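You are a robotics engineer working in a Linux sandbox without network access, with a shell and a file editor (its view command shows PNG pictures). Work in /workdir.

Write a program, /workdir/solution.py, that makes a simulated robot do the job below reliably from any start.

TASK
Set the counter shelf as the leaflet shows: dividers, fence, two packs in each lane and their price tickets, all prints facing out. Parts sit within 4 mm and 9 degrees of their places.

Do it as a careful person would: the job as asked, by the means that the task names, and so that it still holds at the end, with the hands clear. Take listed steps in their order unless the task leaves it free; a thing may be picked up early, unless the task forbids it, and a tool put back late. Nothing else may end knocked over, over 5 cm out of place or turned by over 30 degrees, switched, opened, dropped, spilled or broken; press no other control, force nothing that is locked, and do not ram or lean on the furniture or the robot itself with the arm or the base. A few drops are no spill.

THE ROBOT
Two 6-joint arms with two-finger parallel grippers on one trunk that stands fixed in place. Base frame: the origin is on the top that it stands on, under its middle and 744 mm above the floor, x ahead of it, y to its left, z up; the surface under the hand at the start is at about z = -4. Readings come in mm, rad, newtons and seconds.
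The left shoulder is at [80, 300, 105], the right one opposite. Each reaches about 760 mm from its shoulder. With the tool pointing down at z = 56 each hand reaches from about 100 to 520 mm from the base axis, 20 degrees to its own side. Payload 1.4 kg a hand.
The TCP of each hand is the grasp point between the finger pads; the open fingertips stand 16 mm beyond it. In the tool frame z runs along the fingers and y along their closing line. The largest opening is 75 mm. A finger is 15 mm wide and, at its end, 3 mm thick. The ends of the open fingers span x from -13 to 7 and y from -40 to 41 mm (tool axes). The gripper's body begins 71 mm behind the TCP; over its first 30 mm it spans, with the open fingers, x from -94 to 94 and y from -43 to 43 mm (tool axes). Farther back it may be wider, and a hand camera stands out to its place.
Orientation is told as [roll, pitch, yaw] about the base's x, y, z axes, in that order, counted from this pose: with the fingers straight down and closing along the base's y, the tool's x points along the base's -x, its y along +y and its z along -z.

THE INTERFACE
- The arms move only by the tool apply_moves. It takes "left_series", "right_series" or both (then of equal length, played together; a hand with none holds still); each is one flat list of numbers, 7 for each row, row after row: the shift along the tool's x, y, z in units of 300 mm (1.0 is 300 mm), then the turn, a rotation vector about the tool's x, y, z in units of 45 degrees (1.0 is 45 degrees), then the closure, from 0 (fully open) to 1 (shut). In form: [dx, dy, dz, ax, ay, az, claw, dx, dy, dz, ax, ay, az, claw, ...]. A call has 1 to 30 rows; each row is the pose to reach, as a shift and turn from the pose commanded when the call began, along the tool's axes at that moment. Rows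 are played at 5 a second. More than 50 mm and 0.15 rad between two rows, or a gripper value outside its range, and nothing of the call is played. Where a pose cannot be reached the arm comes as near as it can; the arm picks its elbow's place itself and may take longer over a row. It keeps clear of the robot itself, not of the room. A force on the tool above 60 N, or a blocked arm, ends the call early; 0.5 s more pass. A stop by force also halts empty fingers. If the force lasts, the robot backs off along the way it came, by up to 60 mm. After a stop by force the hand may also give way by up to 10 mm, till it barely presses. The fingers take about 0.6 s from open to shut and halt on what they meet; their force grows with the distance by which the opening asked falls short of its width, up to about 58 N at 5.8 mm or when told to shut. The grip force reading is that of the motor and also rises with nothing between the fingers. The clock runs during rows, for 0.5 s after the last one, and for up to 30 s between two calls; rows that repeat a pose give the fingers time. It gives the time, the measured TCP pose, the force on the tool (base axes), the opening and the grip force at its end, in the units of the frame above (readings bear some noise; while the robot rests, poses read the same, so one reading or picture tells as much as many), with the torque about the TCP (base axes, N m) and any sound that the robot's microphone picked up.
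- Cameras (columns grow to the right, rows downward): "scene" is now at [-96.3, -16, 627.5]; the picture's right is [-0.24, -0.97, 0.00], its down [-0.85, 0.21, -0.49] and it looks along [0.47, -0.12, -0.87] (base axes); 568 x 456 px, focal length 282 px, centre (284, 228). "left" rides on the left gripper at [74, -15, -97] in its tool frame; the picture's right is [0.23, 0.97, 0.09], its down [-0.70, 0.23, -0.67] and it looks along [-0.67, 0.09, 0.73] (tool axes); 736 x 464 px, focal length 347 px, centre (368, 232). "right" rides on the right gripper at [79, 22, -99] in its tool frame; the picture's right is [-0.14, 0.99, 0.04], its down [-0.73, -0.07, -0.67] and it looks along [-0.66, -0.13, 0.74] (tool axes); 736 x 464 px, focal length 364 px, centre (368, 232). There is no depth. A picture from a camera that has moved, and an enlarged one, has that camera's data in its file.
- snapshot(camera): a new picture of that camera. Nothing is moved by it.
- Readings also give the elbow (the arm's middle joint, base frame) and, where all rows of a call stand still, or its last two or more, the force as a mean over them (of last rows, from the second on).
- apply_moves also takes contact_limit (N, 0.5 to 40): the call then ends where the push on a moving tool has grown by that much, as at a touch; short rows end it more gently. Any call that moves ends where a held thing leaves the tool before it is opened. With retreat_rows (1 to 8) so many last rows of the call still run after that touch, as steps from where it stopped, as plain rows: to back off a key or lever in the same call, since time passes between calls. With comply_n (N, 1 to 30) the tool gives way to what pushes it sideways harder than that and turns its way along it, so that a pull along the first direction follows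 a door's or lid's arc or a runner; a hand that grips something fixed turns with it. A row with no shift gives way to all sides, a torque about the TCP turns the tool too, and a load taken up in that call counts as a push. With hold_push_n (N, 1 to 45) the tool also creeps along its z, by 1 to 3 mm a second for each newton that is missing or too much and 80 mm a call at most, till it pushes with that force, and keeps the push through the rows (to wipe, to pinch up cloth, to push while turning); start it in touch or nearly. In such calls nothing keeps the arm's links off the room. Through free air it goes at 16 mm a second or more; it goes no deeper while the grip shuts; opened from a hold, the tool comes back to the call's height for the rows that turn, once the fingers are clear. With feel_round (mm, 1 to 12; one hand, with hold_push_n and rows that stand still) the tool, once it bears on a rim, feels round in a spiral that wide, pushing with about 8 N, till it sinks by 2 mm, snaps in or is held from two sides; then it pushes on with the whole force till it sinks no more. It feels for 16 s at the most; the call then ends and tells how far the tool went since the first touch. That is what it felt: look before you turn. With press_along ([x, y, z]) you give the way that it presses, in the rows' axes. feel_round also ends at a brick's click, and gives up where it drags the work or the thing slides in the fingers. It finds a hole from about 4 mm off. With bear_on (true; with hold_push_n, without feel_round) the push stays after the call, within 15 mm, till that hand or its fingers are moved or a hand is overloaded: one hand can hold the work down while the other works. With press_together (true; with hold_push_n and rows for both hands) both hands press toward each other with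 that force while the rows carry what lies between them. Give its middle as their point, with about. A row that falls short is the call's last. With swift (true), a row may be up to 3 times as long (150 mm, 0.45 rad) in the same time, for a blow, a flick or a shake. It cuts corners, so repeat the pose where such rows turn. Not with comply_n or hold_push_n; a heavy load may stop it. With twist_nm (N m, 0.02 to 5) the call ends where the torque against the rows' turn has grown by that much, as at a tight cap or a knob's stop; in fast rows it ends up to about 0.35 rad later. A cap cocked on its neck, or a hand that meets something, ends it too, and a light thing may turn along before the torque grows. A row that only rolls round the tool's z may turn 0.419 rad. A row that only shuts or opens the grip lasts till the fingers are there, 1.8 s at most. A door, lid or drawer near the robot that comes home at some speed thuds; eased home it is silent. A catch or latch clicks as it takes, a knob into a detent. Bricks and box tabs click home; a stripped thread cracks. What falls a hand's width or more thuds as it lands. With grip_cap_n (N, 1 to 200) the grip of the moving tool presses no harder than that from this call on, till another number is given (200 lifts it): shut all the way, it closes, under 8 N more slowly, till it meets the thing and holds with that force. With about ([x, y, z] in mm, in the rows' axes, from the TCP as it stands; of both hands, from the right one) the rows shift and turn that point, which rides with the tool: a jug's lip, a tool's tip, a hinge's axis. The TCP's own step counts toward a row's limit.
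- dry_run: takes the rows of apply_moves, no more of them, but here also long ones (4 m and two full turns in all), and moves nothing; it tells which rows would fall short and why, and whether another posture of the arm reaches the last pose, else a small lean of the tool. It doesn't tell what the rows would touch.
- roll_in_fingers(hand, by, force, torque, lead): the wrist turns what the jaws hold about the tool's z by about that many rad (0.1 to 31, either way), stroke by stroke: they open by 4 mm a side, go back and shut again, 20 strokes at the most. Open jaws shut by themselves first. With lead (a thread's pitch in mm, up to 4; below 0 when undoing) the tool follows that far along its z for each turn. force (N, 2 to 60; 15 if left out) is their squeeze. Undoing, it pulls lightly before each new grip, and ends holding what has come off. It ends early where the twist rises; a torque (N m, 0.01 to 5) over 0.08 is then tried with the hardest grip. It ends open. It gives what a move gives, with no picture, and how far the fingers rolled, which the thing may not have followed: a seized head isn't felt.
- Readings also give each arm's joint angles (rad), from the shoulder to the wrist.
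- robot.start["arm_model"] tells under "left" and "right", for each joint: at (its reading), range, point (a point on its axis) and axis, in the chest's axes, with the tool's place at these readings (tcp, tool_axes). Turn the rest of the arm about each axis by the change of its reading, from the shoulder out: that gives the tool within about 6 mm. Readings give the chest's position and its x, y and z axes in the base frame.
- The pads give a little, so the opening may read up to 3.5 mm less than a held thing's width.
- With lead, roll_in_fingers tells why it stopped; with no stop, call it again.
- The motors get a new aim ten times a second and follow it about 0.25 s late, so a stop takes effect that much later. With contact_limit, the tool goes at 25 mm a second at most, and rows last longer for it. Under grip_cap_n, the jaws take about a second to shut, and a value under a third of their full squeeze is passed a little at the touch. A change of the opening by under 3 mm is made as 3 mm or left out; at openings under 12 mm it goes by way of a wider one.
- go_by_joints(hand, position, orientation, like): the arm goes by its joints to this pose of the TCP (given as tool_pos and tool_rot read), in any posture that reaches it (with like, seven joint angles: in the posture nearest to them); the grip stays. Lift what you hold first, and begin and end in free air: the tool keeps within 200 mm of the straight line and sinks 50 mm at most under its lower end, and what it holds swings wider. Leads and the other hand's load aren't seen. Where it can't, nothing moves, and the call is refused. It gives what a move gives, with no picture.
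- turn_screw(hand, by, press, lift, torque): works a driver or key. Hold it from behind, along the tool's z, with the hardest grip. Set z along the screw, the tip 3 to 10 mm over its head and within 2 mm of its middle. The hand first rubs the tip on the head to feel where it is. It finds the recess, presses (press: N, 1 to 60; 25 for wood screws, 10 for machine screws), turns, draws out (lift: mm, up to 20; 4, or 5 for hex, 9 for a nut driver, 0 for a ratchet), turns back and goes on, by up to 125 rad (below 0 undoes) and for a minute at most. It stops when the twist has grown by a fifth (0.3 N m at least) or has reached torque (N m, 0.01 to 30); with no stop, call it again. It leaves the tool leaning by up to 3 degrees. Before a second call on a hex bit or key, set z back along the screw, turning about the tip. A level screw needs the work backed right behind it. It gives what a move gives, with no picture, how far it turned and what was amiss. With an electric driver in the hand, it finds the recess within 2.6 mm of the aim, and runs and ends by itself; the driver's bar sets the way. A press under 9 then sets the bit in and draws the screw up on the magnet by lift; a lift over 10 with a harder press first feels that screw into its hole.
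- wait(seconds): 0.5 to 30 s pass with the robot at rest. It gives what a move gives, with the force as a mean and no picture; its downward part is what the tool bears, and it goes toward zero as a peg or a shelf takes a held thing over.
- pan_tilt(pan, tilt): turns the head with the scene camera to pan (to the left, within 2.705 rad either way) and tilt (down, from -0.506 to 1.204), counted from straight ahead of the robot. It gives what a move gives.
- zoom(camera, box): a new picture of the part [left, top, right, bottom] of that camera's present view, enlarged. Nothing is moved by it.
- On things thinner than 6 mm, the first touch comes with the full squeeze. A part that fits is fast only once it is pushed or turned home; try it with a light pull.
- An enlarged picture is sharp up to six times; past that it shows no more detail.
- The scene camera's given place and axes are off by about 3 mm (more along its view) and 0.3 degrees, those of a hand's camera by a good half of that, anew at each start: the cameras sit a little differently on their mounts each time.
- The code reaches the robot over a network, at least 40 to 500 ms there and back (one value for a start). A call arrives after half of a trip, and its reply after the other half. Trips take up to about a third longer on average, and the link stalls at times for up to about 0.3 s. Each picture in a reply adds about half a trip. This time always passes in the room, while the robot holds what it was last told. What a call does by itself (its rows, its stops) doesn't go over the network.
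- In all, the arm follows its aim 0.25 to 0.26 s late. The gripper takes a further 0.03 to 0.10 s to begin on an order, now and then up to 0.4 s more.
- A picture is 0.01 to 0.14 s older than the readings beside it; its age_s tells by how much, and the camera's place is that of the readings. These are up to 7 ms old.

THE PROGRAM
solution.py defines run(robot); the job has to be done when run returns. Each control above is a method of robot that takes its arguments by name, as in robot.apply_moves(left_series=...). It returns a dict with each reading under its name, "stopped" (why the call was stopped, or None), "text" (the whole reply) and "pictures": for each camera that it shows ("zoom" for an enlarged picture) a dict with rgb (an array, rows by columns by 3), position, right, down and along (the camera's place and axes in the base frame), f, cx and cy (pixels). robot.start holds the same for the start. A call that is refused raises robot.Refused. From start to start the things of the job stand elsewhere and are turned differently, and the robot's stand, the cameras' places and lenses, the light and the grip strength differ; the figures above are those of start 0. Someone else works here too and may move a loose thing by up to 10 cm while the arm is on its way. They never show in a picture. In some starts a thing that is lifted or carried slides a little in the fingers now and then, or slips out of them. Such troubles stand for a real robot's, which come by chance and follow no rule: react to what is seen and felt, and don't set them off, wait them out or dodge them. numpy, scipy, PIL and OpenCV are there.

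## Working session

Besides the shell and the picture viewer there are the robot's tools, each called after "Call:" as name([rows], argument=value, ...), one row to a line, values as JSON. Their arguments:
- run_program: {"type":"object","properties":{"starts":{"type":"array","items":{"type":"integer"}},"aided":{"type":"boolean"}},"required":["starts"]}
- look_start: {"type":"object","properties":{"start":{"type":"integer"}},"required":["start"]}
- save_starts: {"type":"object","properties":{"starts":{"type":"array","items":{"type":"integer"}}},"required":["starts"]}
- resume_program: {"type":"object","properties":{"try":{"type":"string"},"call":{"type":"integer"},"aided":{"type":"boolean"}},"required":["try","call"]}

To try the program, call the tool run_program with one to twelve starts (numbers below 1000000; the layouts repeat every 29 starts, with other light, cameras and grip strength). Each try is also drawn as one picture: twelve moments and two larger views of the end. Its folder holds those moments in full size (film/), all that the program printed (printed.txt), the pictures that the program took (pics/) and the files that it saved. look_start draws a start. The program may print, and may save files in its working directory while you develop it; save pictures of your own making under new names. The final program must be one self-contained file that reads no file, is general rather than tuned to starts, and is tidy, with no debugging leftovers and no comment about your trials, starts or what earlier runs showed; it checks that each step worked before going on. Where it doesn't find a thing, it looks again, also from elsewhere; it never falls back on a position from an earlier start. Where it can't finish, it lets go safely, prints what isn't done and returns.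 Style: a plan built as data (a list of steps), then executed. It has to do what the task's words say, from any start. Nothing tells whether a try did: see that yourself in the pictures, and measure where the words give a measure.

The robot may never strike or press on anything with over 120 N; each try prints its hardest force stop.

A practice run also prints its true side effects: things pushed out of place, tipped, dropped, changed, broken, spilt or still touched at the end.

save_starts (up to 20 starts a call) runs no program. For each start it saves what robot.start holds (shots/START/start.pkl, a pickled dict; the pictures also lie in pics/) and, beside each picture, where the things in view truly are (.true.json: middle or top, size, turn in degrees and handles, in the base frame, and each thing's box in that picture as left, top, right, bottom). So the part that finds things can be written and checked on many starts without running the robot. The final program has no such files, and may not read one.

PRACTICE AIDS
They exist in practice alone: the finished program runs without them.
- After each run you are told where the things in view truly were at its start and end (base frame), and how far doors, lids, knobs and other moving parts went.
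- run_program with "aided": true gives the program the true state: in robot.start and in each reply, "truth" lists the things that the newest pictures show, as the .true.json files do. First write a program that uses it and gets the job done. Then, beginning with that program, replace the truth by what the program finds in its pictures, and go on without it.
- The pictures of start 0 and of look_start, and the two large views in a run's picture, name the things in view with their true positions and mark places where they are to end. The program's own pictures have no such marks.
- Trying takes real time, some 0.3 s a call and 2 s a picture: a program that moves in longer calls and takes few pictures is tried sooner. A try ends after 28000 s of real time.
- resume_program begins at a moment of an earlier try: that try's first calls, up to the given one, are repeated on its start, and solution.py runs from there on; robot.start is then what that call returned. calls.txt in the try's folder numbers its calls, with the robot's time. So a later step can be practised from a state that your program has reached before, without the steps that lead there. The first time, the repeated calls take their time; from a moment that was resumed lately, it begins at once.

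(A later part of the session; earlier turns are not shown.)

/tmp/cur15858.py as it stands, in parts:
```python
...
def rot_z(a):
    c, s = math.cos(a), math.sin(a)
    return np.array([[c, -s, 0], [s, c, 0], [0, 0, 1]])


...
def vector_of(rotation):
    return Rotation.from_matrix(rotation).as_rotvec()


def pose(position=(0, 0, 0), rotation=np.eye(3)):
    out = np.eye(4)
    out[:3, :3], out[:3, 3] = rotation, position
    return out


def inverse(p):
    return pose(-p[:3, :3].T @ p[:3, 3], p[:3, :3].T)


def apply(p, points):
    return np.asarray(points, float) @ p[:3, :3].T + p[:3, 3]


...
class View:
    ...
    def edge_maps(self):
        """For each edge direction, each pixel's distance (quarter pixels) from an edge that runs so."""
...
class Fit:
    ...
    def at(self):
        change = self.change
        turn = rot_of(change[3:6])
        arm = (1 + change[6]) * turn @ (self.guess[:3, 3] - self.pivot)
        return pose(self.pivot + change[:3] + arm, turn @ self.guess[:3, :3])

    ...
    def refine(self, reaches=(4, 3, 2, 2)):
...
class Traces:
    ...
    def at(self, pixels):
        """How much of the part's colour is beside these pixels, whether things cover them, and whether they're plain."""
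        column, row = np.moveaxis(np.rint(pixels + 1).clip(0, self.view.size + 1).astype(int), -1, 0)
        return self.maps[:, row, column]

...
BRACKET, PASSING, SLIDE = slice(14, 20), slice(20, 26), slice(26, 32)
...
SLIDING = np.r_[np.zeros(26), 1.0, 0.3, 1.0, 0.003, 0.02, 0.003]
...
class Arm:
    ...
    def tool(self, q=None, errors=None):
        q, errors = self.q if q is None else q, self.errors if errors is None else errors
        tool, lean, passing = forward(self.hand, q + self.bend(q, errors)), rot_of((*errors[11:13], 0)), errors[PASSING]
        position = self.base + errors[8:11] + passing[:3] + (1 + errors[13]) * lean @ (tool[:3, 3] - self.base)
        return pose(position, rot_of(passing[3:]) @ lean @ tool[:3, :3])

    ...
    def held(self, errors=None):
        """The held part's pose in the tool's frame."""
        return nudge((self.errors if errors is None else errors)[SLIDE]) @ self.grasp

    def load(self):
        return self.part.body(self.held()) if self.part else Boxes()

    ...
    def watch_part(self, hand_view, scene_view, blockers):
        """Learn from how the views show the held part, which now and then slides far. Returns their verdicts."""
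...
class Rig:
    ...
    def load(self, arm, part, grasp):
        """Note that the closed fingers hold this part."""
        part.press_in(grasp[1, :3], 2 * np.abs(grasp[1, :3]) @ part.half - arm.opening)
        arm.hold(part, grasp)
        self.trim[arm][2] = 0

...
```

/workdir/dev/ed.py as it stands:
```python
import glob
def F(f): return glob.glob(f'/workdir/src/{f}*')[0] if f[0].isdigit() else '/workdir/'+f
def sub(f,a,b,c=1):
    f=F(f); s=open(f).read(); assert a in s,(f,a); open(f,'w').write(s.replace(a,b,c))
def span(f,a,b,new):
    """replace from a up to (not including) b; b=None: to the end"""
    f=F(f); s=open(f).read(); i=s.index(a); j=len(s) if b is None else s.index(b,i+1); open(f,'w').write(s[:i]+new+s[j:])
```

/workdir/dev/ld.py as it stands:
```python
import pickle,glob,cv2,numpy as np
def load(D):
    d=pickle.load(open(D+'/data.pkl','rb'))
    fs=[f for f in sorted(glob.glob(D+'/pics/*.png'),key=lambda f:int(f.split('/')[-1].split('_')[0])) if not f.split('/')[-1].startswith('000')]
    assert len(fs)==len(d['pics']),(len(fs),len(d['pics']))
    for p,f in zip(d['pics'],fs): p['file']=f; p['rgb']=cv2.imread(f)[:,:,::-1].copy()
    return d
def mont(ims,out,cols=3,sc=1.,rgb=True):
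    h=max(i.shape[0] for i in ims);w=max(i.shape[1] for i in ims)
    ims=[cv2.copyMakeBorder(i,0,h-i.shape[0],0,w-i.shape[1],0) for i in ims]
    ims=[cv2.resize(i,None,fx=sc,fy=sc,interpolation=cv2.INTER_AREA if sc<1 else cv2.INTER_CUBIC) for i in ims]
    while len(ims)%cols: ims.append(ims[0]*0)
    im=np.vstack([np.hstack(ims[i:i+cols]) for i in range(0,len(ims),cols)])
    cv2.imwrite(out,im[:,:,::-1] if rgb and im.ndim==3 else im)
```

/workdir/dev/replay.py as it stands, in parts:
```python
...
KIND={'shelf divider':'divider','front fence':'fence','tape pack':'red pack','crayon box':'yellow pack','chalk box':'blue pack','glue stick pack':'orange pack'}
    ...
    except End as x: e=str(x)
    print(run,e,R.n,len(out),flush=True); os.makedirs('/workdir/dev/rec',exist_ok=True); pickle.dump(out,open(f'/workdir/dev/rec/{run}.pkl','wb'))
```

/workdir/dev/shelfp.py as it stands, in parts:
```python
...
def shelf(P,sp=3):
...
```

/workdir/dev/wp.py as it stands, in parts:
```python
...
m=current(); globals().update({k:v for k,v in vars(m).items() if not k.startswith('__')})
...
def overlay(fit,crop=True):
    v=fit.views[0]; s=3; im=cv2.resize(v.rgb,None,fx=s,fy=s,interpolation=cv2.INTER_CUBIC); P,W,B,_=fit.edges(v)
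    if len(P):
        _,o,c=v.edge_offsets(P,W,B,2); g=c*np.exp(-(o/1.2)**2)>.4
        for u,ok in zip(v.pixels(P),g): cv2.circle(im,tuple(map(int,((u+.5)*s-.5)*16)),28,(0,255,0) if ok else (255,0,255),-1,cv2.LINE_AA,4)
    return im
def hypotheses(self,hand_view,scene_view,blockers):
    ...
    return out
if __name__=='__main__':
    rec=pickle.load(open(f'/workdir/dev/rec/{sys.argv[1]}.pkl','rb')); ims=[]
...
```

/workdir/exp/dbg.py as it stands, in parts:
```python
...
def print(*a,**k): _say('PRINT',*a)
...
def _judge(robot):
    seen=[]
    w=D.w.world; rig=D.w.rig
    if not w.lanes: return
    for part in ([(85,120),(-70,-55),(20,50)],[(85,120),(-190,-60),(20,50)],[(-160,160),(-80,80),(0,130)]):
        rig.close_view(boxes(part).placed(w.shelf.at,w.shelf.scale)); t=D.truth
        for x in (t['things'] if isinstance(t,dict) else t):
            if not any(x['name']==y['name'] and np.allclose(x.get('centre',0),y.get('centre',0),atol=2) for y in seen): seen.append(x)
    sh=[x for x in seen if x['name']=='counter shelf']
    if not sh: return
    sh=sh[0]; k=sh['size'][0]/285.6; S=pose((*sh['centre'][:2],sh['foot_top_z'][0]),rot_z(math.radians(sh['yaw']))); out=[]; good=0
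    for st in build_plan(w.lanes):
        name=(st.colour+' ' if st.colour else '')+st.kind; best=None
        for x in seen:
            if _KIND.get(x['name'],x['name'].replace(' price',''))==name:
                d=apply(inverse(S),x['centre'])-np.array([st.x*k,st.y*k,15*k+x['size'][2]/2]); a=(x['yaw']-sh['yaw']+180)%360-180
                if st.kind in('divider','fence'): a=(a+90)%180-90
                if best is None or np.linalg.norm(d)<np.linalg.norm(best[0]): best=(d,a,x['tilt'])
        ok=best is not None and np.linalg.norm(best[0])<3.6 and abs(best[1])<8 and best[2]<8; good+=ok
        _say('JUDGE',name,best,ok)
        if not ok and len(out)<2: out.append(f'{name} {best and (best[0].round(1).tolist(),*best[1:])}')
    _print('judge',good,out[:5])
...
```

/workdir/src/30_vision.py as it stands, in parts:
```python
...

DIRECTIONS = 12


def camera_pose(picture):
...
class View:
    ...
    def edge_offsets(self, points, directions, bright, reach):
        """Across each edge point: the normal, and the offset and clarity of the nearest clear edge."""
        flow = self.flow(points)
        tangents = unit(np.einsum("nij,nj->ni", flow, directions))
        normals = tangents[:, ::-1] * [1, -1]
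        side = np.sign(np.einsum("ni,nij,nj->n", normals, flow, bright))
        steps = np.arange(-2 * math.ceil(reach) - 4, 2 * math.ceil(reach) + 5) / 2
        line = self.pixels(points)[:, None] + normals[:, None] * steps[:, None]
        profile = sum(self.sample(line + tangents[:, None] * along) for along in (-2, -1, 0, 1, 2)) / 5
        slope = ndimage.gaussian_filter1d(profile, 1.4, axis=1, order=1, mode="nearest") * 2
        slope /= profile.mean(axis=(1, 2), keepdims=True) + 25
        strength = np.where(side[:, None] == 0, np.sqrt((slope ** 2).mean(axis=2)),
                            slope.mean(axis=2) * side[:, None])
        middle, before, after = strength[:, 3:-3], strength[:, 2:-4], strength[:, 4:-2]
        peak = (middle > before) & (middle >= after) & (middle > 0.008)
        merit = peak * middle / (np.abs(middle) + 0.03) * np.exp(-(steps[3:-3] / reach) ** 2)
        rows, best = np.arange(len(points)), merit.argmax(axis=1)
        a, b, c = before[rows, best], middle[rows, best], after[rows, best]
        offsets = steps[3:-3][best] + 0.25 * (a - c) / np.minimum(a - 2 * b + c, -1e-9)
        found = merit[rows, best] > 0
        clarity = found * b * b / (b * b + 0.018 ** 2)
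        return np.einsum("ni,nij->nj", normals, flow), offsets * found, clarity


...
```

```bash
cd /workdir/dev && cat > wq.py <<'EOF'
from wp import *
def truth_of(recent,world,name,at):
    T=[x for t in recent for x in (t['things'] if isinstance(t,dict) else t)]
    sh=[x for x in T if x['name']=='counter shelf' and 'centre' in x]; c=[x for x in T if 'centre' in x and KIND.get(x['name'],x['name'].replace(' price',''))==name]
    if not sh or not c: return None
    sh=sh[-1]; k=sh['size'][0]/285.6; S=pose((*sh['centre'][:2],sh['centre'][2]-64*k),rot_z(math.radians(sh['yaw'])))
    mine=(inverse(world.shelf.at)@at)[:3,3]*k/world.shelf.scale
    d,x=min(((mine-apply(inverse(S),x['centre']),x) for x in c),key=lambda e:np.linalg.norm(e[0]))
    return None if np.linalg.norm(d)>25 else np.r_[d,math.degrees(math.acos(min(1,at[2,2])))-x['tilt']]
CFG={'old':(1,.3,1,.003,.02,.003),'lean':(1,.4,1,.012,.02,.006),'lean2':(1,.6,1,.02,.02,.01)}
if __name__=='__main__':
  for run in sys.argv[1:]:
    rec=[r for r in pickle.load(open(f'/workdir/dev/rec/{run}.pkl','rb')) if r[0]=='watch' and 'pack' not in r[2]]; st={}; last=None; res=[]; cnt=0
    for kind,n,name,truth,blob in rec:
        arm,a,world=pickle.loads(blob); e0,c0=arm.errors,arm.covariance
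        if last is None or not np.allclose(last,arm.grasp): st={}; cnt=0
        last=arm.grasp; cnt+=1
        if cnt>5: continue
        for key,cfg in CFG.items():
            m.SLIDING[26:]=cfg; e,c=st.get(key,(np.zeros(6),np.diag(.8*np.array(cfg))**2))
            arm.errors,arm.covariance=e0.copy(),c0.copy(); arm.errors[SLIDE]=e; arm.covariance[SLIDE]=0; arm.covariance[:,SLIDE]=0; arm.covariance[SLIDE,SLIDE]=c
            F=[]; ln=arm.learn
            def l2(*x): F.append(ln(*x)); return F[-1]
            arm.learn=l2; v=arm.watch_part(*a); del arm.learn
            st[key]=(arm.errors[SLIDE].copy(),arm.covariance[SLIDE,SLIDE].copy())
            res.append((run,n,name,cnt,key,st[key][0],st[key][0]-e,truth_of(truth,world,name,arm.tool()@arm.held()),[(f.support,f.seen) for f in F[:2]],v))
    pickle.dump(res,open(f'/tmp/wq_{run}.pkl','wb')); print(run,len(res),flush=True)
EOF
time python wq.py 043_start62 && python - <<'EOF'
import pickle,numpy as np
np.set_printoptions(precision=1,suppress=True,linewidth=200)
for r in pickle.load(open('/tmp/wq_043_start62.pkl','rb')):
    if r[3]<3 and r[1]<600: print(r[1],r[2][:3],r[4],r[5]*[1,1,1,57,57,57],r[7],[(round(a,2),b) for a,b in r[8]])
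EOF
```

```text
043_start62 147
232 div old [-0.1  0.  -0.  -0.  -0.1  0. ] [-1.3  1.  -0.6  0.7] [(0.3, 45), (0.62, 20)]
232 div lean [ -0.2   0.6  -0.6   0.1 -13.4   0.3] [-0.5 -3.5  0.5 12.8] [(0.32, 45), (0.61, 20)]
232 div lean2 [ -0.3   0.8  -0.4   0.2 -13.5   0.5] [-0.5 -3.7  0.3 13. ] [(0.35, 45), (0.59, 20)]
235 div old [-0.1  0.1 -0.2 -0.   6.8  0. ] [-1.3  3.3  0.4  3.7] [(0.24, 32), (0.0, 0.0)]
235 div lean [-0.2  0.5 -0.6  0.3  0.4  0.3] [-1.   1.   0.5  0.8] [(0.31, 30), (0.0, 0.0)]
235 div lean2 [-0.4  0.6 -0.3  0.4  0.1  0.5] [-1.   0.8  0.2  1. ] [(0.43, 30), (0.0, 0.0)]
374 div old [-0.1 -0.  -0.   0.  -0.1 -0. ] [-0.2  0.5  0.3 -0.3] [(0.66, 75), (0.16, 2)]
374 div lean [-0.6  0.2 -0.4  0.3  0.1  0.1] [-0.1  0.1  0.6 -0.1] [(0.67, 75), (0.16, 2)]
374 div lean2 [-0.6  0.2 -0.3  0.4  0.1  0.1] [-0.1  0.1  0.5 -0.1] [(0.67, 75), (0.16, 2)]
377 div old [-0.1 -0.  -0.   0.   6.7 -0. ] [-0.9  1.9  0.5  6.8] [(0.23, 16), (0.0, 0.0)]
377 div lean [-0.6  0.2 -0.4  0.3  0.1  0.1] [-0.8 -0.8  0.8  0.3] [(0.83, 17), (0.0, 0.0)]
377 div lean2 [-0.6  0.2 -0.3  0.4  0.1  0.1] [-0.8 -0.8  0.7  0.3] [(0.84, 17), (0.0, 0.0)]
487 div old [ 0. -0.  0.  0.  0.  0.] [-0.8  2.5  2.4 -0.4] [(0.81, 56), (0.89, 40)]
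487 div lean [ 0.  -0.   0.   0.1  0.   0. ] [-0.9  2.5  2.4 -0.3] [(0.85, 56), (0.93, 40)]
487 div lean2 [ 0.  -0.   0.   0.3  0.   0. ] [-0.9  2.5  2.4 -0.2] [(0.88, 56), (0.96, 40)]
490 div old [ 0. -0.  0.  0.  0.  0.] [-0.5  2.5  2.7  0.1] [(0.76, 56), (0.88, 22)]
490 div lean [ 0.  -0.   0.   0.2  0.   0. ] [-0.5  2.5  2.7  0.2] [(0.79, 56), (0.9, 22)]
490 div lean2 [ 0.  -0.   0.   0.2  0.   0.1] [-0.6  2.5  2.7  0.2] [(0.79, 56), (0.92, 22)]
524 div old [-0. -0.  0.  0.  0.  0.] [-0.4  2.5  2.5  0.1] [(0.82, 55), (0.93, 42)]
524 div lean [-0.  -0.   0.   0.1  0.   0. ] [-0.4  2.5  2.5  0.2] [(0.84, 55), (0.95, 43)]
524 div lean2 [-0.  -0.   0.   0.2  0.   0. ] [-0.5  2.5  2.5  0.2] [(0.84, 55), (0.96, 44)]
527 div old [-0. -0.  0.  0.  0.  0.] [-0.4  2.1  2.3  0.1] [(0.73, 55), (0.74, 23)]
527 div lean [-0.  -0.   0.   0.1  0.   0. ] [-0.4  2.1  2.3  0.1] [(0.75, 55), (0.76, 23)]
527 div lean2 [-0.  -0.   0.   0.2  0.   0. ] [-0.4  2.1  2.3  0.1] [(0.76, 55), (0.77, 23)]
569 div old [-0.  0. -0. -0. -0.  0.] [-0.4  0.9 -0.6  0.1] [(0.66, 75), (0.95, 23)]
569 div lean [-0.4  0.2 -0.4  0.3  0.2  0.1] [-0.3  0.6 -0.1  0.2] [(0.66, 75), (0.95, 23)]
569 div lean2 [-0.4  0.3 -0.3  0.4  0.2  0.2] [-0.3  0.6 -0.3  0.3] [(0.67, 75), (0.95, 23)]
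572 div old [-0.   0.  -0.  -0.   6.8  0. ] [-0.1  2.2 -0.4  6.8] [(0.24, 20), (0.0, 0.0)]
572 div lean [-0.4  0.2 -0.4  0.3  0.2  0.1] [ 0.  -0.2 -0.1  0.4] [(0.85, 20), (0.0, 0.0)]
572 div lean2 [-0.4  0.3 -0.3  0.4  0.2  0.2] [ 0.  -0.2 -0.2  0.4] [(0.87, 20), (0.0, 0.0)]
real	0m58.922s
user	0m57.421s
sys	0m0.365s
```

```bash
cd /workdir/dev && cat > /tmp/t1.py <<'EOF'
import sys; sys.path.insert(0,'/workdir/dev')
from wp import *
rec=pickle.load(open('/workdir/dev/rec/043_start62.pkl','rb'))
blob=[r for r in rec if r[0]=='watch' and r[1]==232][0][4]; ims=[]
for cfg in ((1,.3,1,.003,.02,.003),(1,.4,1,.012,.02,.006)):
    arm,a,world=pickle.loads(blob); arm.covariance[SLIDE,SLIDE]=np.diag(cfg)**2*.73
    f=hypotheses(arm,*a)[0]['fits'][0]; print('found',f.support,f.seen,f.mix,f.merit); rnd=np.random.default_rng(0); R=[]
    ims.append(overlay(f)[:900,900:1400])
    for k in range(150):
        f.mix=rnd.normal(size=6)*1.2; f.refine((3,2,2,2)); R.append((f.merit,f.support,f.seen,f.mix))
    R.sort(key=lambda r:-r[0])
    for r in R[:60:6]: f.mix=r[3]; print(round(r[0],2),round(r[1],2),r[2],r[3],(inverse(f.guess)@f.at)[:3,3],vector_of((inverse(f.guess)@f.at)[:3,:3])*57)
    f.mix=R[0][3]; ims.append(overlay(f)[:900,900:1400])
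e=(a[0].edge_maps.min(0)==0).astype(np.uint8)*255; ims.append(cv2.resize(np.dstack([e]*3),None,fx=3,fy=3)[:900,900:1400])
mont(ims,'/workdir/v/a.png',5,.7)
EOF
python /tmp/t1.py
```

```text
found 0.29990113228909493 45 [ 0.1  0.2  0.   0.  -0.1 -0. ] 0.29940768257410777
0.33 0.33 45 [ 0.1  0.3  0.   0.  -0.  -0. ] [0.1 0.2 0.1] [ 0. -0. -0.]
0.32 0.32 45 [ 0.   0.2  0.   0.  -0.  -0. ] [0.1 0.2 0.1] [ 0. -0. -0.]
0.32 0.32 45 [ 0.1  0.2  0.   0.  -0.  -0. ] [0.1 0.2 0.1] [ 0. -0. -0.]
0.31 0.31 45 [ 0.2  0.2  0.   0.  -0.1 -0. ] [0.2 0.2 0.1] [ 0.  -0.1 -0. ]
0.31 0.31 45 [ 0.1  0.2  0.   0.  -0.1 -0. ] [0.2 0.2 0.1] [ 0.  -0.1 -0. ]
0.31 0.31 45 [ 0.1  0.2  0.   0.  -0.1 -0. ] [0.2 0.2 0.1] [ 0.  -0.1 -0. ]
0.31 0.31 45 [ 0.1  0.2  0.   0.  -0.1 -0. ] [0.2 0.2 0.1] [ 0.  -0.1 -0. ]
0.31 0.31 45 [ 0.1  0.2  0.   0.  -0.1 -0. ] [0.2 0.2 0.1] [ 0.  -0.1 -0. ]
0.31 0.31 45 [ 0.2  0.2  0.   0.  -0.1 -0. ] [0.2 0.2 0.1] [ 0.  -0.1 -0. ]
0.31 0.31 45 [ 0.2  0.2  0.   0.  -0.1 -0. ] [0.2 0.2 0.1] [ 0.  -0.1 -0. ]
found 0.3290212153057476 45 [ 0.1  0.2  0.   0.1 -0.  -0. ] 0.32843706006928175
0.34 0.34 45 [ 0.1  0.2  0.   0.1 -0.  -0. ] [0.1 0.2 0.1] [ 0.1 -0.  -0. ]
0.34 0.34 45 [ 0.1  0.2  0.   0.1 -0.  -0. ] [0.1 0.2 0.1] [ 0.1 -0.  -0. ]
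0.34 0.34 45 [ 0.1  0.2  0.   0.1 -0.  -0. ] [0.1 0.2 0.1] [ 0.1 -0.  -0. ]
0.34 0.34 45 [ 0.1  0.2  0.   0.1 -0.1 -0. ] [0.2 0.2 0.1] [ 0.1 -0.1 -0. ]
0.34 0.34 45 [ 0.1  0.2  0.   0.1 -0.1 -0. ] [0.2 0.2 0.1] [ 0.1 -0.1 -0. ]
0.34 0.34 45 [ 0.1  0.2  0.   0.1 -0.1 -0. ] [0.2 0.2 0.1] [ 0.1 -0.1 -0. ]
0.33 0.34 45 [ 0.2  0.2  0.   0.1 -0.1 -0. ] [0.2 0.2 0.1] [ 0.1 -0.1 -0. ]
0.33 0.33 45 [ 0.2  0.2  0.   0.1 -0.1 -0. ] [0.2 0.2 0.1] [ 0.1 -0.1 -0. ]
0.33 0.33 45 [ 0.1  0.2  0.   0.1 -0.1 -0. ] [0.2 0.2 0.1] [ 0.1 -0.1 -0. ]
0.33 0.33 45 [ 0.1  0.2  0.   0.1 -0.1 -0. ] [0.2 0.2 0.1] [ 0.1 -0.  -0. ]
```

View /workdir/v/a.png

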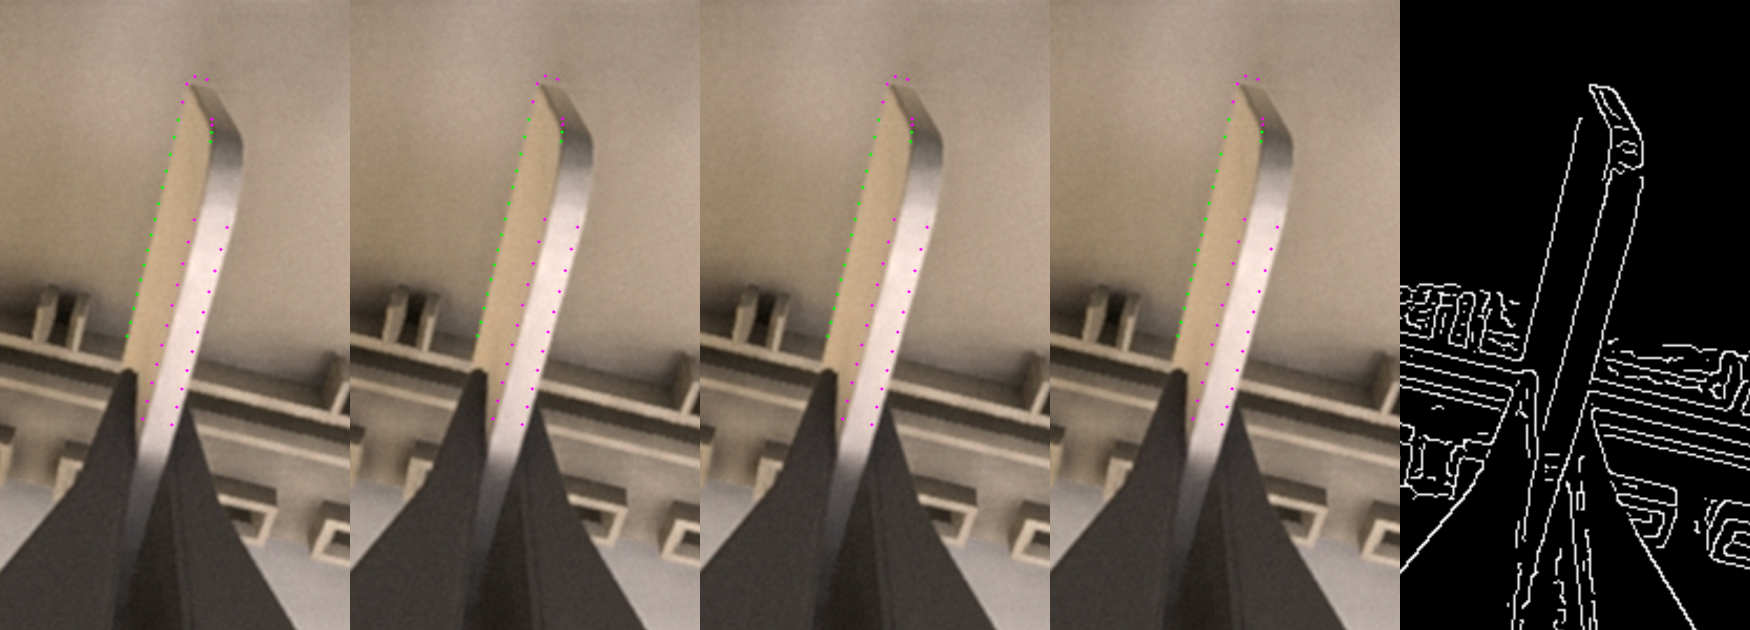

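```bash
cd /workdir; cat /tmp/replay.log; cat src/20_shapes.py | sed -n 60,125p; grep -n "_NOISE" src/*.py
```

```text
042_start49 done 1325 122
042_start32 done 1710 129
042_start52 done 1566 235
042_start51 done 2070 409
042_start57 done 2673 310
042_start58 done 1978 171
042_start59 done 2091 195
042_start60 done 1258 172
042_start61 done 1707 208
042_start63 done 1777 178
042_start64 done 1930 204
043_start51 done 1509 233
043_start65 done 1010 148
043_start57 done 2395 230
043_start67 done 1202 166
043_start66 done 1865 172
043_start68 done 1723 159
043_start69 done 1493 201
043_start70 done 1086 154
043_start71 done 1241 174
043_start72 done 1779 164
        apart_by = (np.abs(ways @ (self.centres[mine] - other.centres[theirs])[..., None])
                    - np.abs(ways @ self.axes[mine]) @ self.halves[mine][..., None]
                    - np.abs(ways @ other.axes[theirs]) @ other.halves[theirs][..., None])
        out = np.full(len(self), float(enough))
        np.minimum.at(out, mine, apart_by.max(axis=(1, 2), initial=-1e9))
        return out


def joined(sets):
    sets = [Boxes(), *sets]
    return Boxes(*(np.concatenate([getattr(each, name) for each in sets]) for name in ("centres", "axes", "halves")))


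def boxes(*spans):
    """Boxes from their ranges in x, y and z."""
    spans = np.array(spans, float)
    return Boxes(spans.mean(axis=2), [np.eye(3)] * len(spans), np.ptp(spans, axis=2) / 2)


class Shape:
    """A body of boxes, and points along the edges that show in a picture.

    Each row has the point, the edge's direction, the direction in which the picture is brighter (zero if
    unknown), the normal of a face that must be in sight (or zero), the number of a box that does not hide it,
    whether that face is round and shows an edge only where it turns away, and the point's weight in a fit.
    """

    def __init__(self, body=Boxes(), rows=np.zeros((0, 15)), spacing=2.5, faint=False):
        self.body, self.rows, self.spacing, self.faint = body, rows, spacing, faint

    def edge(self, a, b, bright=(0, 0, 0), facing=(0, 0, 0), within=-1, contour=False):
        a, b = np.array(a, float), np.array(b, float)
        count = min(max(2, round(np.linalg.norm(b - a) / self.spacing)), 48)
        shares = (np.arange(count)[:, None] + 0.5) / count
        rest = [*unit(b - a), *bright, *facing, within, contour, 1 / (POINT_NOISE ** 2 + count * EDGE_NOISE ** 2)]
        self.rows = np.vstack([self.rows, np.hstack([a + shares * (b - a), np.tile(rest, (count, 1))])])

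    def lines(self, scale):
        """The points and directions of the sharp edges."""
        return self.rows[self.rows[:, 13] == 0, :6] * np.repeat([scale, 1], 3)

    def placed_rows(self, at, scale):
        rows = self.rows.copy()
        rows[:, :3] = apply(at, rows[:, :3] * scale)
        rows[:, 3:12] = (rows[:, 3:12].reshape(-1, 3) @ at[:3, :3].T).reshape(-1, 9)
        return rows

    def in_sight(self, view, at, scale=1.0, blockers=Boxes(), border=3):
        """The rows that this view shows, in the world's frame."""
        rows = self.placed_rows(at, scale)
        sight = unit(view.eye - rows[:, :3])
        along = np.einsum("ij,ij->i", sight, rows[:, 3:6])
        facing = np.einsum("ij,ij->i", unit(sight - along[:, None] * rows[:, 3:6]), rows[:, 9:12])
        turned = np.where(rows[:, 13], np.abs(facing) < 0.16, facing >= 0.15 * rows[:, 9:12].any(axis=1))
        rows = rows[turned & (np.abs(along) < 0.97) & view.shows(rows[:, :3], border)]
        own = self.body.placed(at, scale).grown(-0.05).hide(view.eye, rows[:, :3])
        rows = rows[~(own & (rows[:, 12:13] != np.arange(len(self.body)))).any(axis=1)]
        return rows[view.sees(rows[:, :3], blockers, border)]
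src/20_shapes.py:9:POINT_NOISE, EDGE_NOISE, SHAPE_NOISE = 0.55, 0.4, 0.3
src/20_shapes.py:94:        rest = [*unit(b - a), *bright, *facing, within, contour, 1 / (POINT_NOISE ** 2 + count * EDGE_NOISE ** 2)]
src/30_vision.py:202:                    trust = trust / (1 + np.sum((across * SHAPE_NOISE / EDGE_NOISE) ** 2, axis=1))
```

```bash
cd /workdir && python - <<'EOF'
import sys; sys.path.insert(0,'dev')
from ed import *
sub('30','''DIRECTIONS = 12
''','''DIRECTIONS = 12
FINEST = 1.8  # in pixels to the mm; the shapes are not true to more than that
''')
sub('30','''        side = np.sign(np.einsum("ni,nij,nj->n", normals, flow, bright))
''','''        across = np.einsum("ni,nij->nj", normals, flow)
        coarse = (np.linalg.norm(across, axis=1, keepdims=True) / FINEST).clip(1, 3)
        side = np.sign(np.sum(across * bright, axis=1))
''')
sub('30','''+ normals[:, None] * steps[:, None]''','''+ (coarse * normals)[:, None] * steps[:, None]''')
sub('30','''        return np.einsum("ni,nij->nj", normals, flow), offsets * found, clarity''','''        return across / coarse, offsets * found, clarity''')
sub('dev/wq.py',"CFG={'old':(1,.3,1,.003,.02,.003),'lean':(1,.4,1,.012,.02,.006),'lean2':(1,.6,1,.02,.02,.01)}","CFG={'old':(1,.3,1,.003,.02,.003),'lean':(1,.4,1,.012,.02,.006),'fine':(1,.4,1,.012,.02,.006)}; FIN={'old':99,'lean':99,'fine':1.8}")
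sub('dev/wq.py',"m.SLIDING[26:]=cfg;","m.SLIDING[26:]=cfg; m.FINEST=FIN[key];")
sub('dev/wq.py',"if cnt>5","if cnt>3")
EOF
grep -n "edge_offsets" src/*.py; python /tmp/t1.py | grep found; cd dev; ls rec | sed 's/.pkl//' | timeout 560 xargs -P2 -n1 python wq.py
```

```text
src/30_vision.py:111:    def edge_offsets(self, points, directions, bright, reach):
src/30_vision.py:203:                    across, offsets, clarity = view.edge_offsets(points, directions, bright, reach)
found 0.6695458709021692 44 [ 0.7  0.3  0.2 -0.  -0.3  0. ] 0.6633764197149693
found 0.6666868221434542 44 [ 0.7  0.3  0.2  0.1 -0.3  0. ] 0.6605677716297033
042_start49 72
042_start32 84
042_start52 72
042_start51 102
042_start57 72
042_start58 84
042_start59 72
042_start60 72
042_start62 48
042_start61 84
042_start63 72
042_start64 84
043_start51 90
043_start57 81
043_start65 72
043_start62 105
043_start67 72
043_start66 84
043_start68 72
043_start69 72
043_start70 72
043_start71 84
043_start72 72
043_start87 84
```

```bash
cd /workdir/dev && cat > wqs.py <<'EOF'
import pickle,glob,numpy as np
np.set_printoptions(precision=2,suppress=True,linewidth=200)
R=[r for f in sorted(glob.glob('/tmp/wq_*.pkl')) for r in pickle.load(open(f,'rb'))]
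keys=list(dict.fromkeys(r[4] for r in R))
for kind in ('divider','fence','ticket','pack'):
    for key in keys:
        S=[r for r in R if kind in r[2] and r[4]==key and r[7] is not None]
        if not S: continue
        E=np.abs([r[7] for r in S]); sup=[r[8][0][0] for r in S if r[8][0][1]>24]
        print(kind,key,len(S),'rms',np.sqrt((E**2).mean(0)),'p90',np.percentile(E,90,0),'max',E.max(0).round(1),'sup',np.percentile(sup,[5,50]),'jumps',sum(abs(r[6][4])>.05 or np.abs(r[6][:3]).max()>3 for r in S))
np.set_printoptions(precision=1)
bad=sorted({r[:2] for r in R if r[7] is not None and (np.abs(r[7])>(3,3,3,3)).any() or abs(r[6][4])>.05 or np.abs(r[6][:3]).max()>3})
for b in bad[:45]:
    S=[r for r in R if r[:2]==b]; print(b[0][2:].replace('_start',' '),b[1],S[0][2][-7:],S[0][3],*[f"| {r[5][2]:.0f},{r[5][4]*57:.0f} {r[7]}" for r in S],[x[1] for x in S[0][8]])
EOF
python wqs.py
```

```text
divider old 237 rms [0.56 1.2  0.91 1.32] p90 [0.89 2.06 1.32 0.82] max [2.2 4.9 4.1 6.9] sup [0.44 0.72] jumps 9
divider lean 237 rms [0.55 1.15 0.89 1.02] p90 [0.9  1.81 1.32 0.76] max [ 2.2  5.   4.1 12.8] sup [0.48 0.73] jumps 7
divider fine 237 rms [0.55 1.07 1.09 0.51] p90 [0.89 1.77 1.36 0.71] max [2.2 4.6 5.9 3.7] sup [0.66 0.81] jumps 4
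fence old 75 rms [1.15 0.5  1.52 0.3 ] p90 [2.82 0.85 2.71 0.43] max [3.5 1.4 5.5 0.8] sup [0.4  0.72] jumps 3
fence lean 75 rms [1.09 0.49 1.5  0.33] p90 [2.5  0.79 2.7  0.54] max [3.5 1.2 5.4 1. ] sup [0.4  0.72] jumps 2
fence fine 75 rms [0.9  0.46 0.79 0.38] p90 [1.3  0.72 1.03 0.69] max [3.4 1.2 2.9 1. ] sup [0.68 0.91] jumps 0
ticket old 268 rms [0.72 0.76 0.68 0.35] p90 [1.17 1.27 1.05 0.59] max [2.4 2.5 2.9 1.2] sup [0.64 0.79] jumps 3
ticket lean 268 rms [0.72 0.76 0.68 0.36] p90 [1.16 1.26 1.05 0.56] max [2.4 2.5 2.9 1.3] sup [0.65 0.79] jumps 3
ticket fine 268 rms [0.71 0.75 0.72 0.38] p90 [1.17 1.25 1.09 0.59] max [2.4 2.5 2.9 1.9] sup [0.77 0.88] jumps 4
2 32 1627  ticket 1 | 1,-3 [ 0.6  0.2  0.7 -1.2] | 1,-3 [ 0.6  0.2  0.7 -1.1] | 0,-5 [0.4 0.1 0.6 0.8] [62, 74]
2 51 521 divider 1 | 5,0 [-2.1  1.4  1.4 -1.1] | 5,-0 [-2.1  1.4  1.3 -1.1] | 0,0 [-1.9  1.8  5.9 -1.1] [77, 0.0]
2 51 524 divider 2 | 5,0 [-0.   2.2  1.4  0.1] | 5,0 [-0.   2.2  1.2 -0.1] | 0,0 [0.1 2.5 5.8 0.1] [80, 0.0]
2 51 527 divider 3 | 5,0 [-1.1  1.7  0.3 -0. ] | 5,-0 [-1.2  1.7  0.1 -0.2] | 0,-0 [-0.9  2.1  4.6  0.1] [80, 0.0]
2 51 1625  ticket 1 | 5,-1 [-1.6 -2.4 -0.8 -0.5] | 5,-1 [-1.6 -2.4 -0.8 -0.5] | 5,-1 [-1.6 -2.4 -0.8 -0.5] [52, 23]
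2 51 1847  ticket 1 | 4,-2 [ 1.6  1.4 -1.1 -0.7] | 4,-2 [ 1.6  1.4 -1.1 -0.7] | 1,-4 [1.3 0.3 2.  1.6] [52, 49]
2 52 357 divider 1 | 2,-5 [-0.5 -0.4  0.2  0.4] | 2,-5 [-0.4 -0.4  0.3  0.6] | 2,-5 [-0.3 -0.1  1.1  0.1] [79, 41]
2 52 1547  ticket 1 | -0,-4 None | 0,-2 None | 0,-4 None [52, 64]
2 57 557 fence 1 | 4,0 [-3.   0.  -5.5 -0.4] | 4,0 [-2.6  0.  -5.4 -0.5] | 0,-0 [-1.6 -0.4 -1.8  0.1] [61, 135]
2 57 560 fence 2 | 4,-0 [-2.7  0.1 -4.7  0.3] | 4,0 [-2.4  0.1 -4.5  0.2] | 0,-0 [-1.2 -0.4 -1.   0.7] [63, 136]
2 57 564 fence 3 | 4,0 [-3.   0.7 -4.6  0.6] | 4,0 [-2.7  0.7 -4.5  0.6] | 0,-0 [-1.6  0.1 -1.   1. ] [49, 95]
2 62 233 divider 2 | -0,7 [-1.3  2.6 -0.3  2.5] | -0,7 [-1.3  2.6 -0.4  2.5] | -1,-0 [-1.1 -0.7 -0.1  0.4] [33, 0.0]
2 62 236 divider 3 | -0,7 [-0.4  2.3 -1.1 -5.5] | -0,7 [-0.3  2.2 -1.2 -5.6] | -1,-0 [-0.2 -1.1 -0.7  0.8] [27, 5]
2 62 639 divider 2 | 0,7 [-0.5  2.1 -0.6  6.9] | -0,0 [-0.5 -0.4 -0.5  0.5] | -0,0 [-0.5 -0.3 -0.7  0.1] [21, 0.0]
2 62 642 divider 3 | 0,7 [ 0.1  1.8 -1.2 -6.9] | -0,0 [ 0.2 -0.7 -0.7 -0.5] | -0,0 [ 0.1 -0.6 -1.  -0.2] [6, 0.0]
2 62 981 divider 1 | 5,0 [-0.3 -0.   0.2 -1.6] | 5,-0 [-0.3  0.1  0.2 -1.1] | 5,-0 [-0.3  0.1  0.2 -1.1] [74, 26]
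2 62 1052 divider 1 | -0,0 [-0.5 -3.8 -1.3 -0.3] | -0,0 [-0.3 -3.6 -0.9  0. ] | -0,0 [-0.3 -3.6 -0.8  0.1] [27, 0.0]
2 62 1798  ticket 1 | -0,-4 [-1.   1.2  0.7  1.2] | -0,-4 [-0.9  1.2  0.6  1.2] | -1,-3 [-0.9  1.2  0.8  0.9] [64, 61]
2 64 903 divider 1 | 0,1 [ 1.   4.7 -3.8 -1.3] | 0,1 [ 1.   5.  -3.5 -1.2] | 0,1 [ 1.   4.5 -3.7 -1.1] [61, 0.0]
2 64 906 divider 2 | 0,1 [ 0.8  4.2 -4.1 -1.9] | 0,1 [ 0.8  4.3 -4.1 -1.8] | 0,1 [ 0.8  4.  -3.9 -1.7] [68, 0.0]
2 64 912 divider 3 | 0,1 [ 0.5  4.9 -4.   0.7] | 0,1 [ 0.5  5.  -3.9  1. ] | 0,1 [ 0.5  4.6 -3.8  0.8] [57, 0.0]
3 57 626 fence 1 | 4,-0 [-3.1  0.6 -4.8  0.3] | 4,0 [-2.8  0.6 -4.8  0.2] | 0,-1 [-1.7  0.2 -1.1  0.8] [61, 135]
3 57 629 fence 2 | 4,-0 [-2.9  1.1 -4.2  0.3] | 4,-0 [-2.7  1.1 -4.1  0.2] | 0,-1 [-1.4  0.6 -0.6  0.7] [63, 136]
3 57 634 fence 3 | 4,-0 [-2.9  1.2 -4.5 -0.7] | 4,0 [-2.7  1.2 -4.4 -0.6] | 0,-0 [-1.4  0.7 -1.  -1. ] [49, 112]
3 57 658 fence 1 | -0,0 [-3.5  0.4 -2.7  0. ] | -0,0 [-3.5  0.4 -2.7  0.1] | -0,0 [-3.4  0.4 -2.7  0.1] [66, 50]
3 57 661 fence 2 | -0,0 [-3.1  0.6 -2.7 -0.8] | -0,0 [-3.1  0.6 -2.7 -0.8] | -0,0 [-3.1  0.6 -2.7 -0.8] [66, 50]
3 57 664 fence 3 | -0,0 [-3.4  0.6 -2.9 -0.8] | -0,0 [-3.4  0.5 -2.9 -0.8] | -0,0 [-3.4  0.5 -2.9 -0.8] [66, 50]
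3 62 232 divider 1 | -0,-0 [-1.3  1.  -0.6  0.7] | -1,-13 [-0.5 -3.5  0.5 12.8] | -1,4 [-1.1 -0.5  0.2 -0.7] [45, 20]
3 62 235 divider 2 | -0,7 [-1.3  3.3  0.4  3.7] | -1,0 [-1.   1.   0.5  0.8] | -1,4 [-1.2 -0.3  0.7  1.7] [32, 0.0]
3 62 238 divider 3 | -0,7 [-1.1  3.4 -0.4 -5.8] | -1,0 [-0.9  1.1 -0.2  0.4] | -1,4 [-1.  -0.2  0.1 -3.7] [28, 6]
3 62 377 divider 2 | -0,7 [-0.9  1.9  0.5  6.8] | -0,0 [-0.8 -0.8  0.8  0.3] | -0,-0 [-0.9 -0.5  0.5  0.1] [16, 0.0]
3 62 380 divider 3 | -0,7 [-0.4  2.2  0.  -6.8] | -0,0 [-0.3 -0.4  0.6 -0.2] | -0,-0 [-0.4 -0.2  0.3  0.1] [6, 0.0]
3 62 572 divider 2 | -0,7 [-0.1  2.2 -0.4  6.8] | -0,0 [ 0.  -0.2 -0.1  0.4] | -0,-0 [-0.1 -0.  -0.4  0.2] [20, 0.0]
3 62 575 divider 3 | -0,7 [-0.2  2.4 -1.  -6.8] | -0,0 [-0.   0.1 -0.4 -0.3] | -0,-0 [-0.1  0.2 -0.8  0. ] [4, 0.0]
3 67 293 divider 1 | 9,0 [-0.7  0.5  0.3  1.1] | 9,-0 [-0.7  0.5  0.4  1.3] | 9,-0 [-0.7  0.4  0.3  1.3] [76, 0.0]
3 68 349 fence 1 | 3,-2 [-0.2 -0.3 -0.5 -0.4] | 1,-2 [-0.3 -0.6  0.9 -0.4] | 1,-2 [-0.3 -0.6  0.9 -0.4] [60, 198]
```

```bash
cd /workdir/dev && mkdir -p /tmp/wq1 && mv /tmp/wq_*.pkl /tmp/wq1/ && sed -e "s/'pack' not in r\[2\]/'pack' in r[2]/" -e "s/^CFG=.*/CFG={'old':(1,.3,1,.003,.02,.003),'fine':(1,.4,1,.012,.02,.006)}; FIN={'old':99,'fine':1.8}/" -e "s/if cnt>3/if cnt>4/" wq.py > wq2.py && ls rec | grep 043 | sed 's/.pkl//' | timeout 560 xargs -P2 -n1 python wq2.py >/dev/null; python wqs.py
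```

```text
pack old 465 rms [0.67 1.01 0.7  0.39] p90 [1.01 1.45 0.93 0.71] max [4.1 4.5 7.9 0.9] sup [0.68 0.86] jumps 7
pack fine 465 rms [0.68 1.02 0.61 0.39] p90 [0.97 1.48 0.93 0.65] max [4.  4.5 3.1 1.3] sup [0.82 0.93] jumps 5
3 51 765 ge pack 2 | -0,0 [-0.6  3.   0.7  0.1] | -0,0 [-0.6  3.   0.7  0.3] [154, 164]
3 51 877 ed pack 1 | 0,0 [-2.   3.6 -1.5 -0.1] | 0,0 [-2.   3.6 -1.5 -0.1] [145, 151]
3 51 880 ed pack 2 | -0,-0 [-1.7  4.5 -1.4  0. ] | -0,0 [-1.8  4.5 -1.4  0.1] [145, 150]
3 51 991 ge pack 1 | -0,-0 [-1.   3.  -1.3 -0.1] | -0,-0 [-1.1  3.1 -1.3 -0. ] [146, 178]
3 51 1099 ow pack 1 | 3,3 [ 0.3 -0.4 -0.7  0. ] | 3,3 [ 0.2 -0.3 -0.3 -0. ] [97, 0.0]
3 62 898 ed pack 1 | 5,-3 [-0.5 -1.  -0.   0.1] | 5,-3 [-0.4 -1.  -0.   0. ] [134, 41]
3 62 1246 ue pack 1 | 8,-1 [-1.1 -0.3  7.9 -0.1] | 14,-0 [-1.6  0.3  2.2 -0.3] [125, 95]
3 62 1249 ue pack 2 | 17,-0 [-1.5  0.3 -0.1 -0.8] | 17,-0 [-1.6  0.5 -0.2 -0.6] [127, 98]
3 62 1474 ow pack 1 | 14,0 [-0.8 -1.2  2.9  0.7] | 16,1 [-2.  -2.2  0.6  0.4] [131, 149]
3 62 1477 ow pack 2 | 18,1 [-1.5 -2.8 -0.6  0.3] | 17,0 [-1.6 -2.8 -0.4  0.4] [132, 159]
3 62 1480 ow pack 3 | 18,0 [-1.2 -3.5 -0.1  0.2] | 17,0 [-1.3 -3.5  0.1  0.3] [133, 163]
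3 66 785 ed pack 1 | 1,1 [-0.8  3.4 -1.3  0.2] | 1,1 [-0.8  3.1 -1.3  0.7] [128, 19]
3 66 788 ed pack 2 | 1,1 [-0.8  3.5 -2.7 -0.5] | 1,1 [-0.8  3.2 -2.6 -0.4] [125, 15]
3 66 1250 ed pack 3 | 1,0 [ 1.   2.5 -2.6  0.2] | 0,0 [ 0.9  3.5 -2.2  0.7] [144, 64]
3 67 567 ed pack 1 | 5,2 [-0.5 -0.2  0.2 -0.1] | 5,2 [-0.5 -0.2  0.2 -0.1] [115, 66]
3 69 826 ge pack 1 | -0,-0 [ 1.7 -3.1  0.2 -0.4] | -0,-0 [ 1.6 -3.2  0.2 -0.3] [134, 15]
3 69 829 ge pack 2 | -0,-0 [-0.2 -3.  -0.3  0.2] | -0,-0 [-0.2 -3.  -0.3  0.3] [134, 47]
3 69 1129 ue pack 2 | -0,-0 [-0.8 -3.2 -0.8  0.2] | -0,-0 [-0.8 -3.2 -0.8  0.2] [121, 141]
3 70 353 ed pack 1 | -0,0 [-3.8  0.1 -1.2  0.6] | -0,0 [-3.8 -0.1 -1.2  0.5] [128, 103]
3 70 356 ed pack 2 | -0,0 [-4.1 -0.8 -0.7 -0.9] | -0,0 [-4.  -0.7 -0.8 -0.7] [128, 103]
3 71 907 ue pack 4 | -2,-1 [ 0.  -0.6  0.8  0.2] | -5,-1 [-0.   0.2  3.1  0.7] [102, 9]
3 72 1108 ue pack 1 | 0,-0 [ 1.4 -3.   0.3  0.1] | 0,-0 [ 1.4 -3.   0.3  0.2] [137, 150]
3 72 1111 ue pack 2 | -0,-0 [ 1.5 -3.5  0.1  0.2] | -0,-0 [ 1.5 -3.5  0.1  0.3] [137, 146]
3 72 1401 ue pack 1 | 0,-0 [ 1.  -3.1  0.3 -0.2] | 0,-0 [ 1.  -3.2  0.2 -0.3] [117, 69]
3 72 1404 ue pack 2 | 0,-0 [ 0.9 -4.   0.3  0.2] | 0,-0 [ 0.9 -4.   0.3  0.1] [117, 68]
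```

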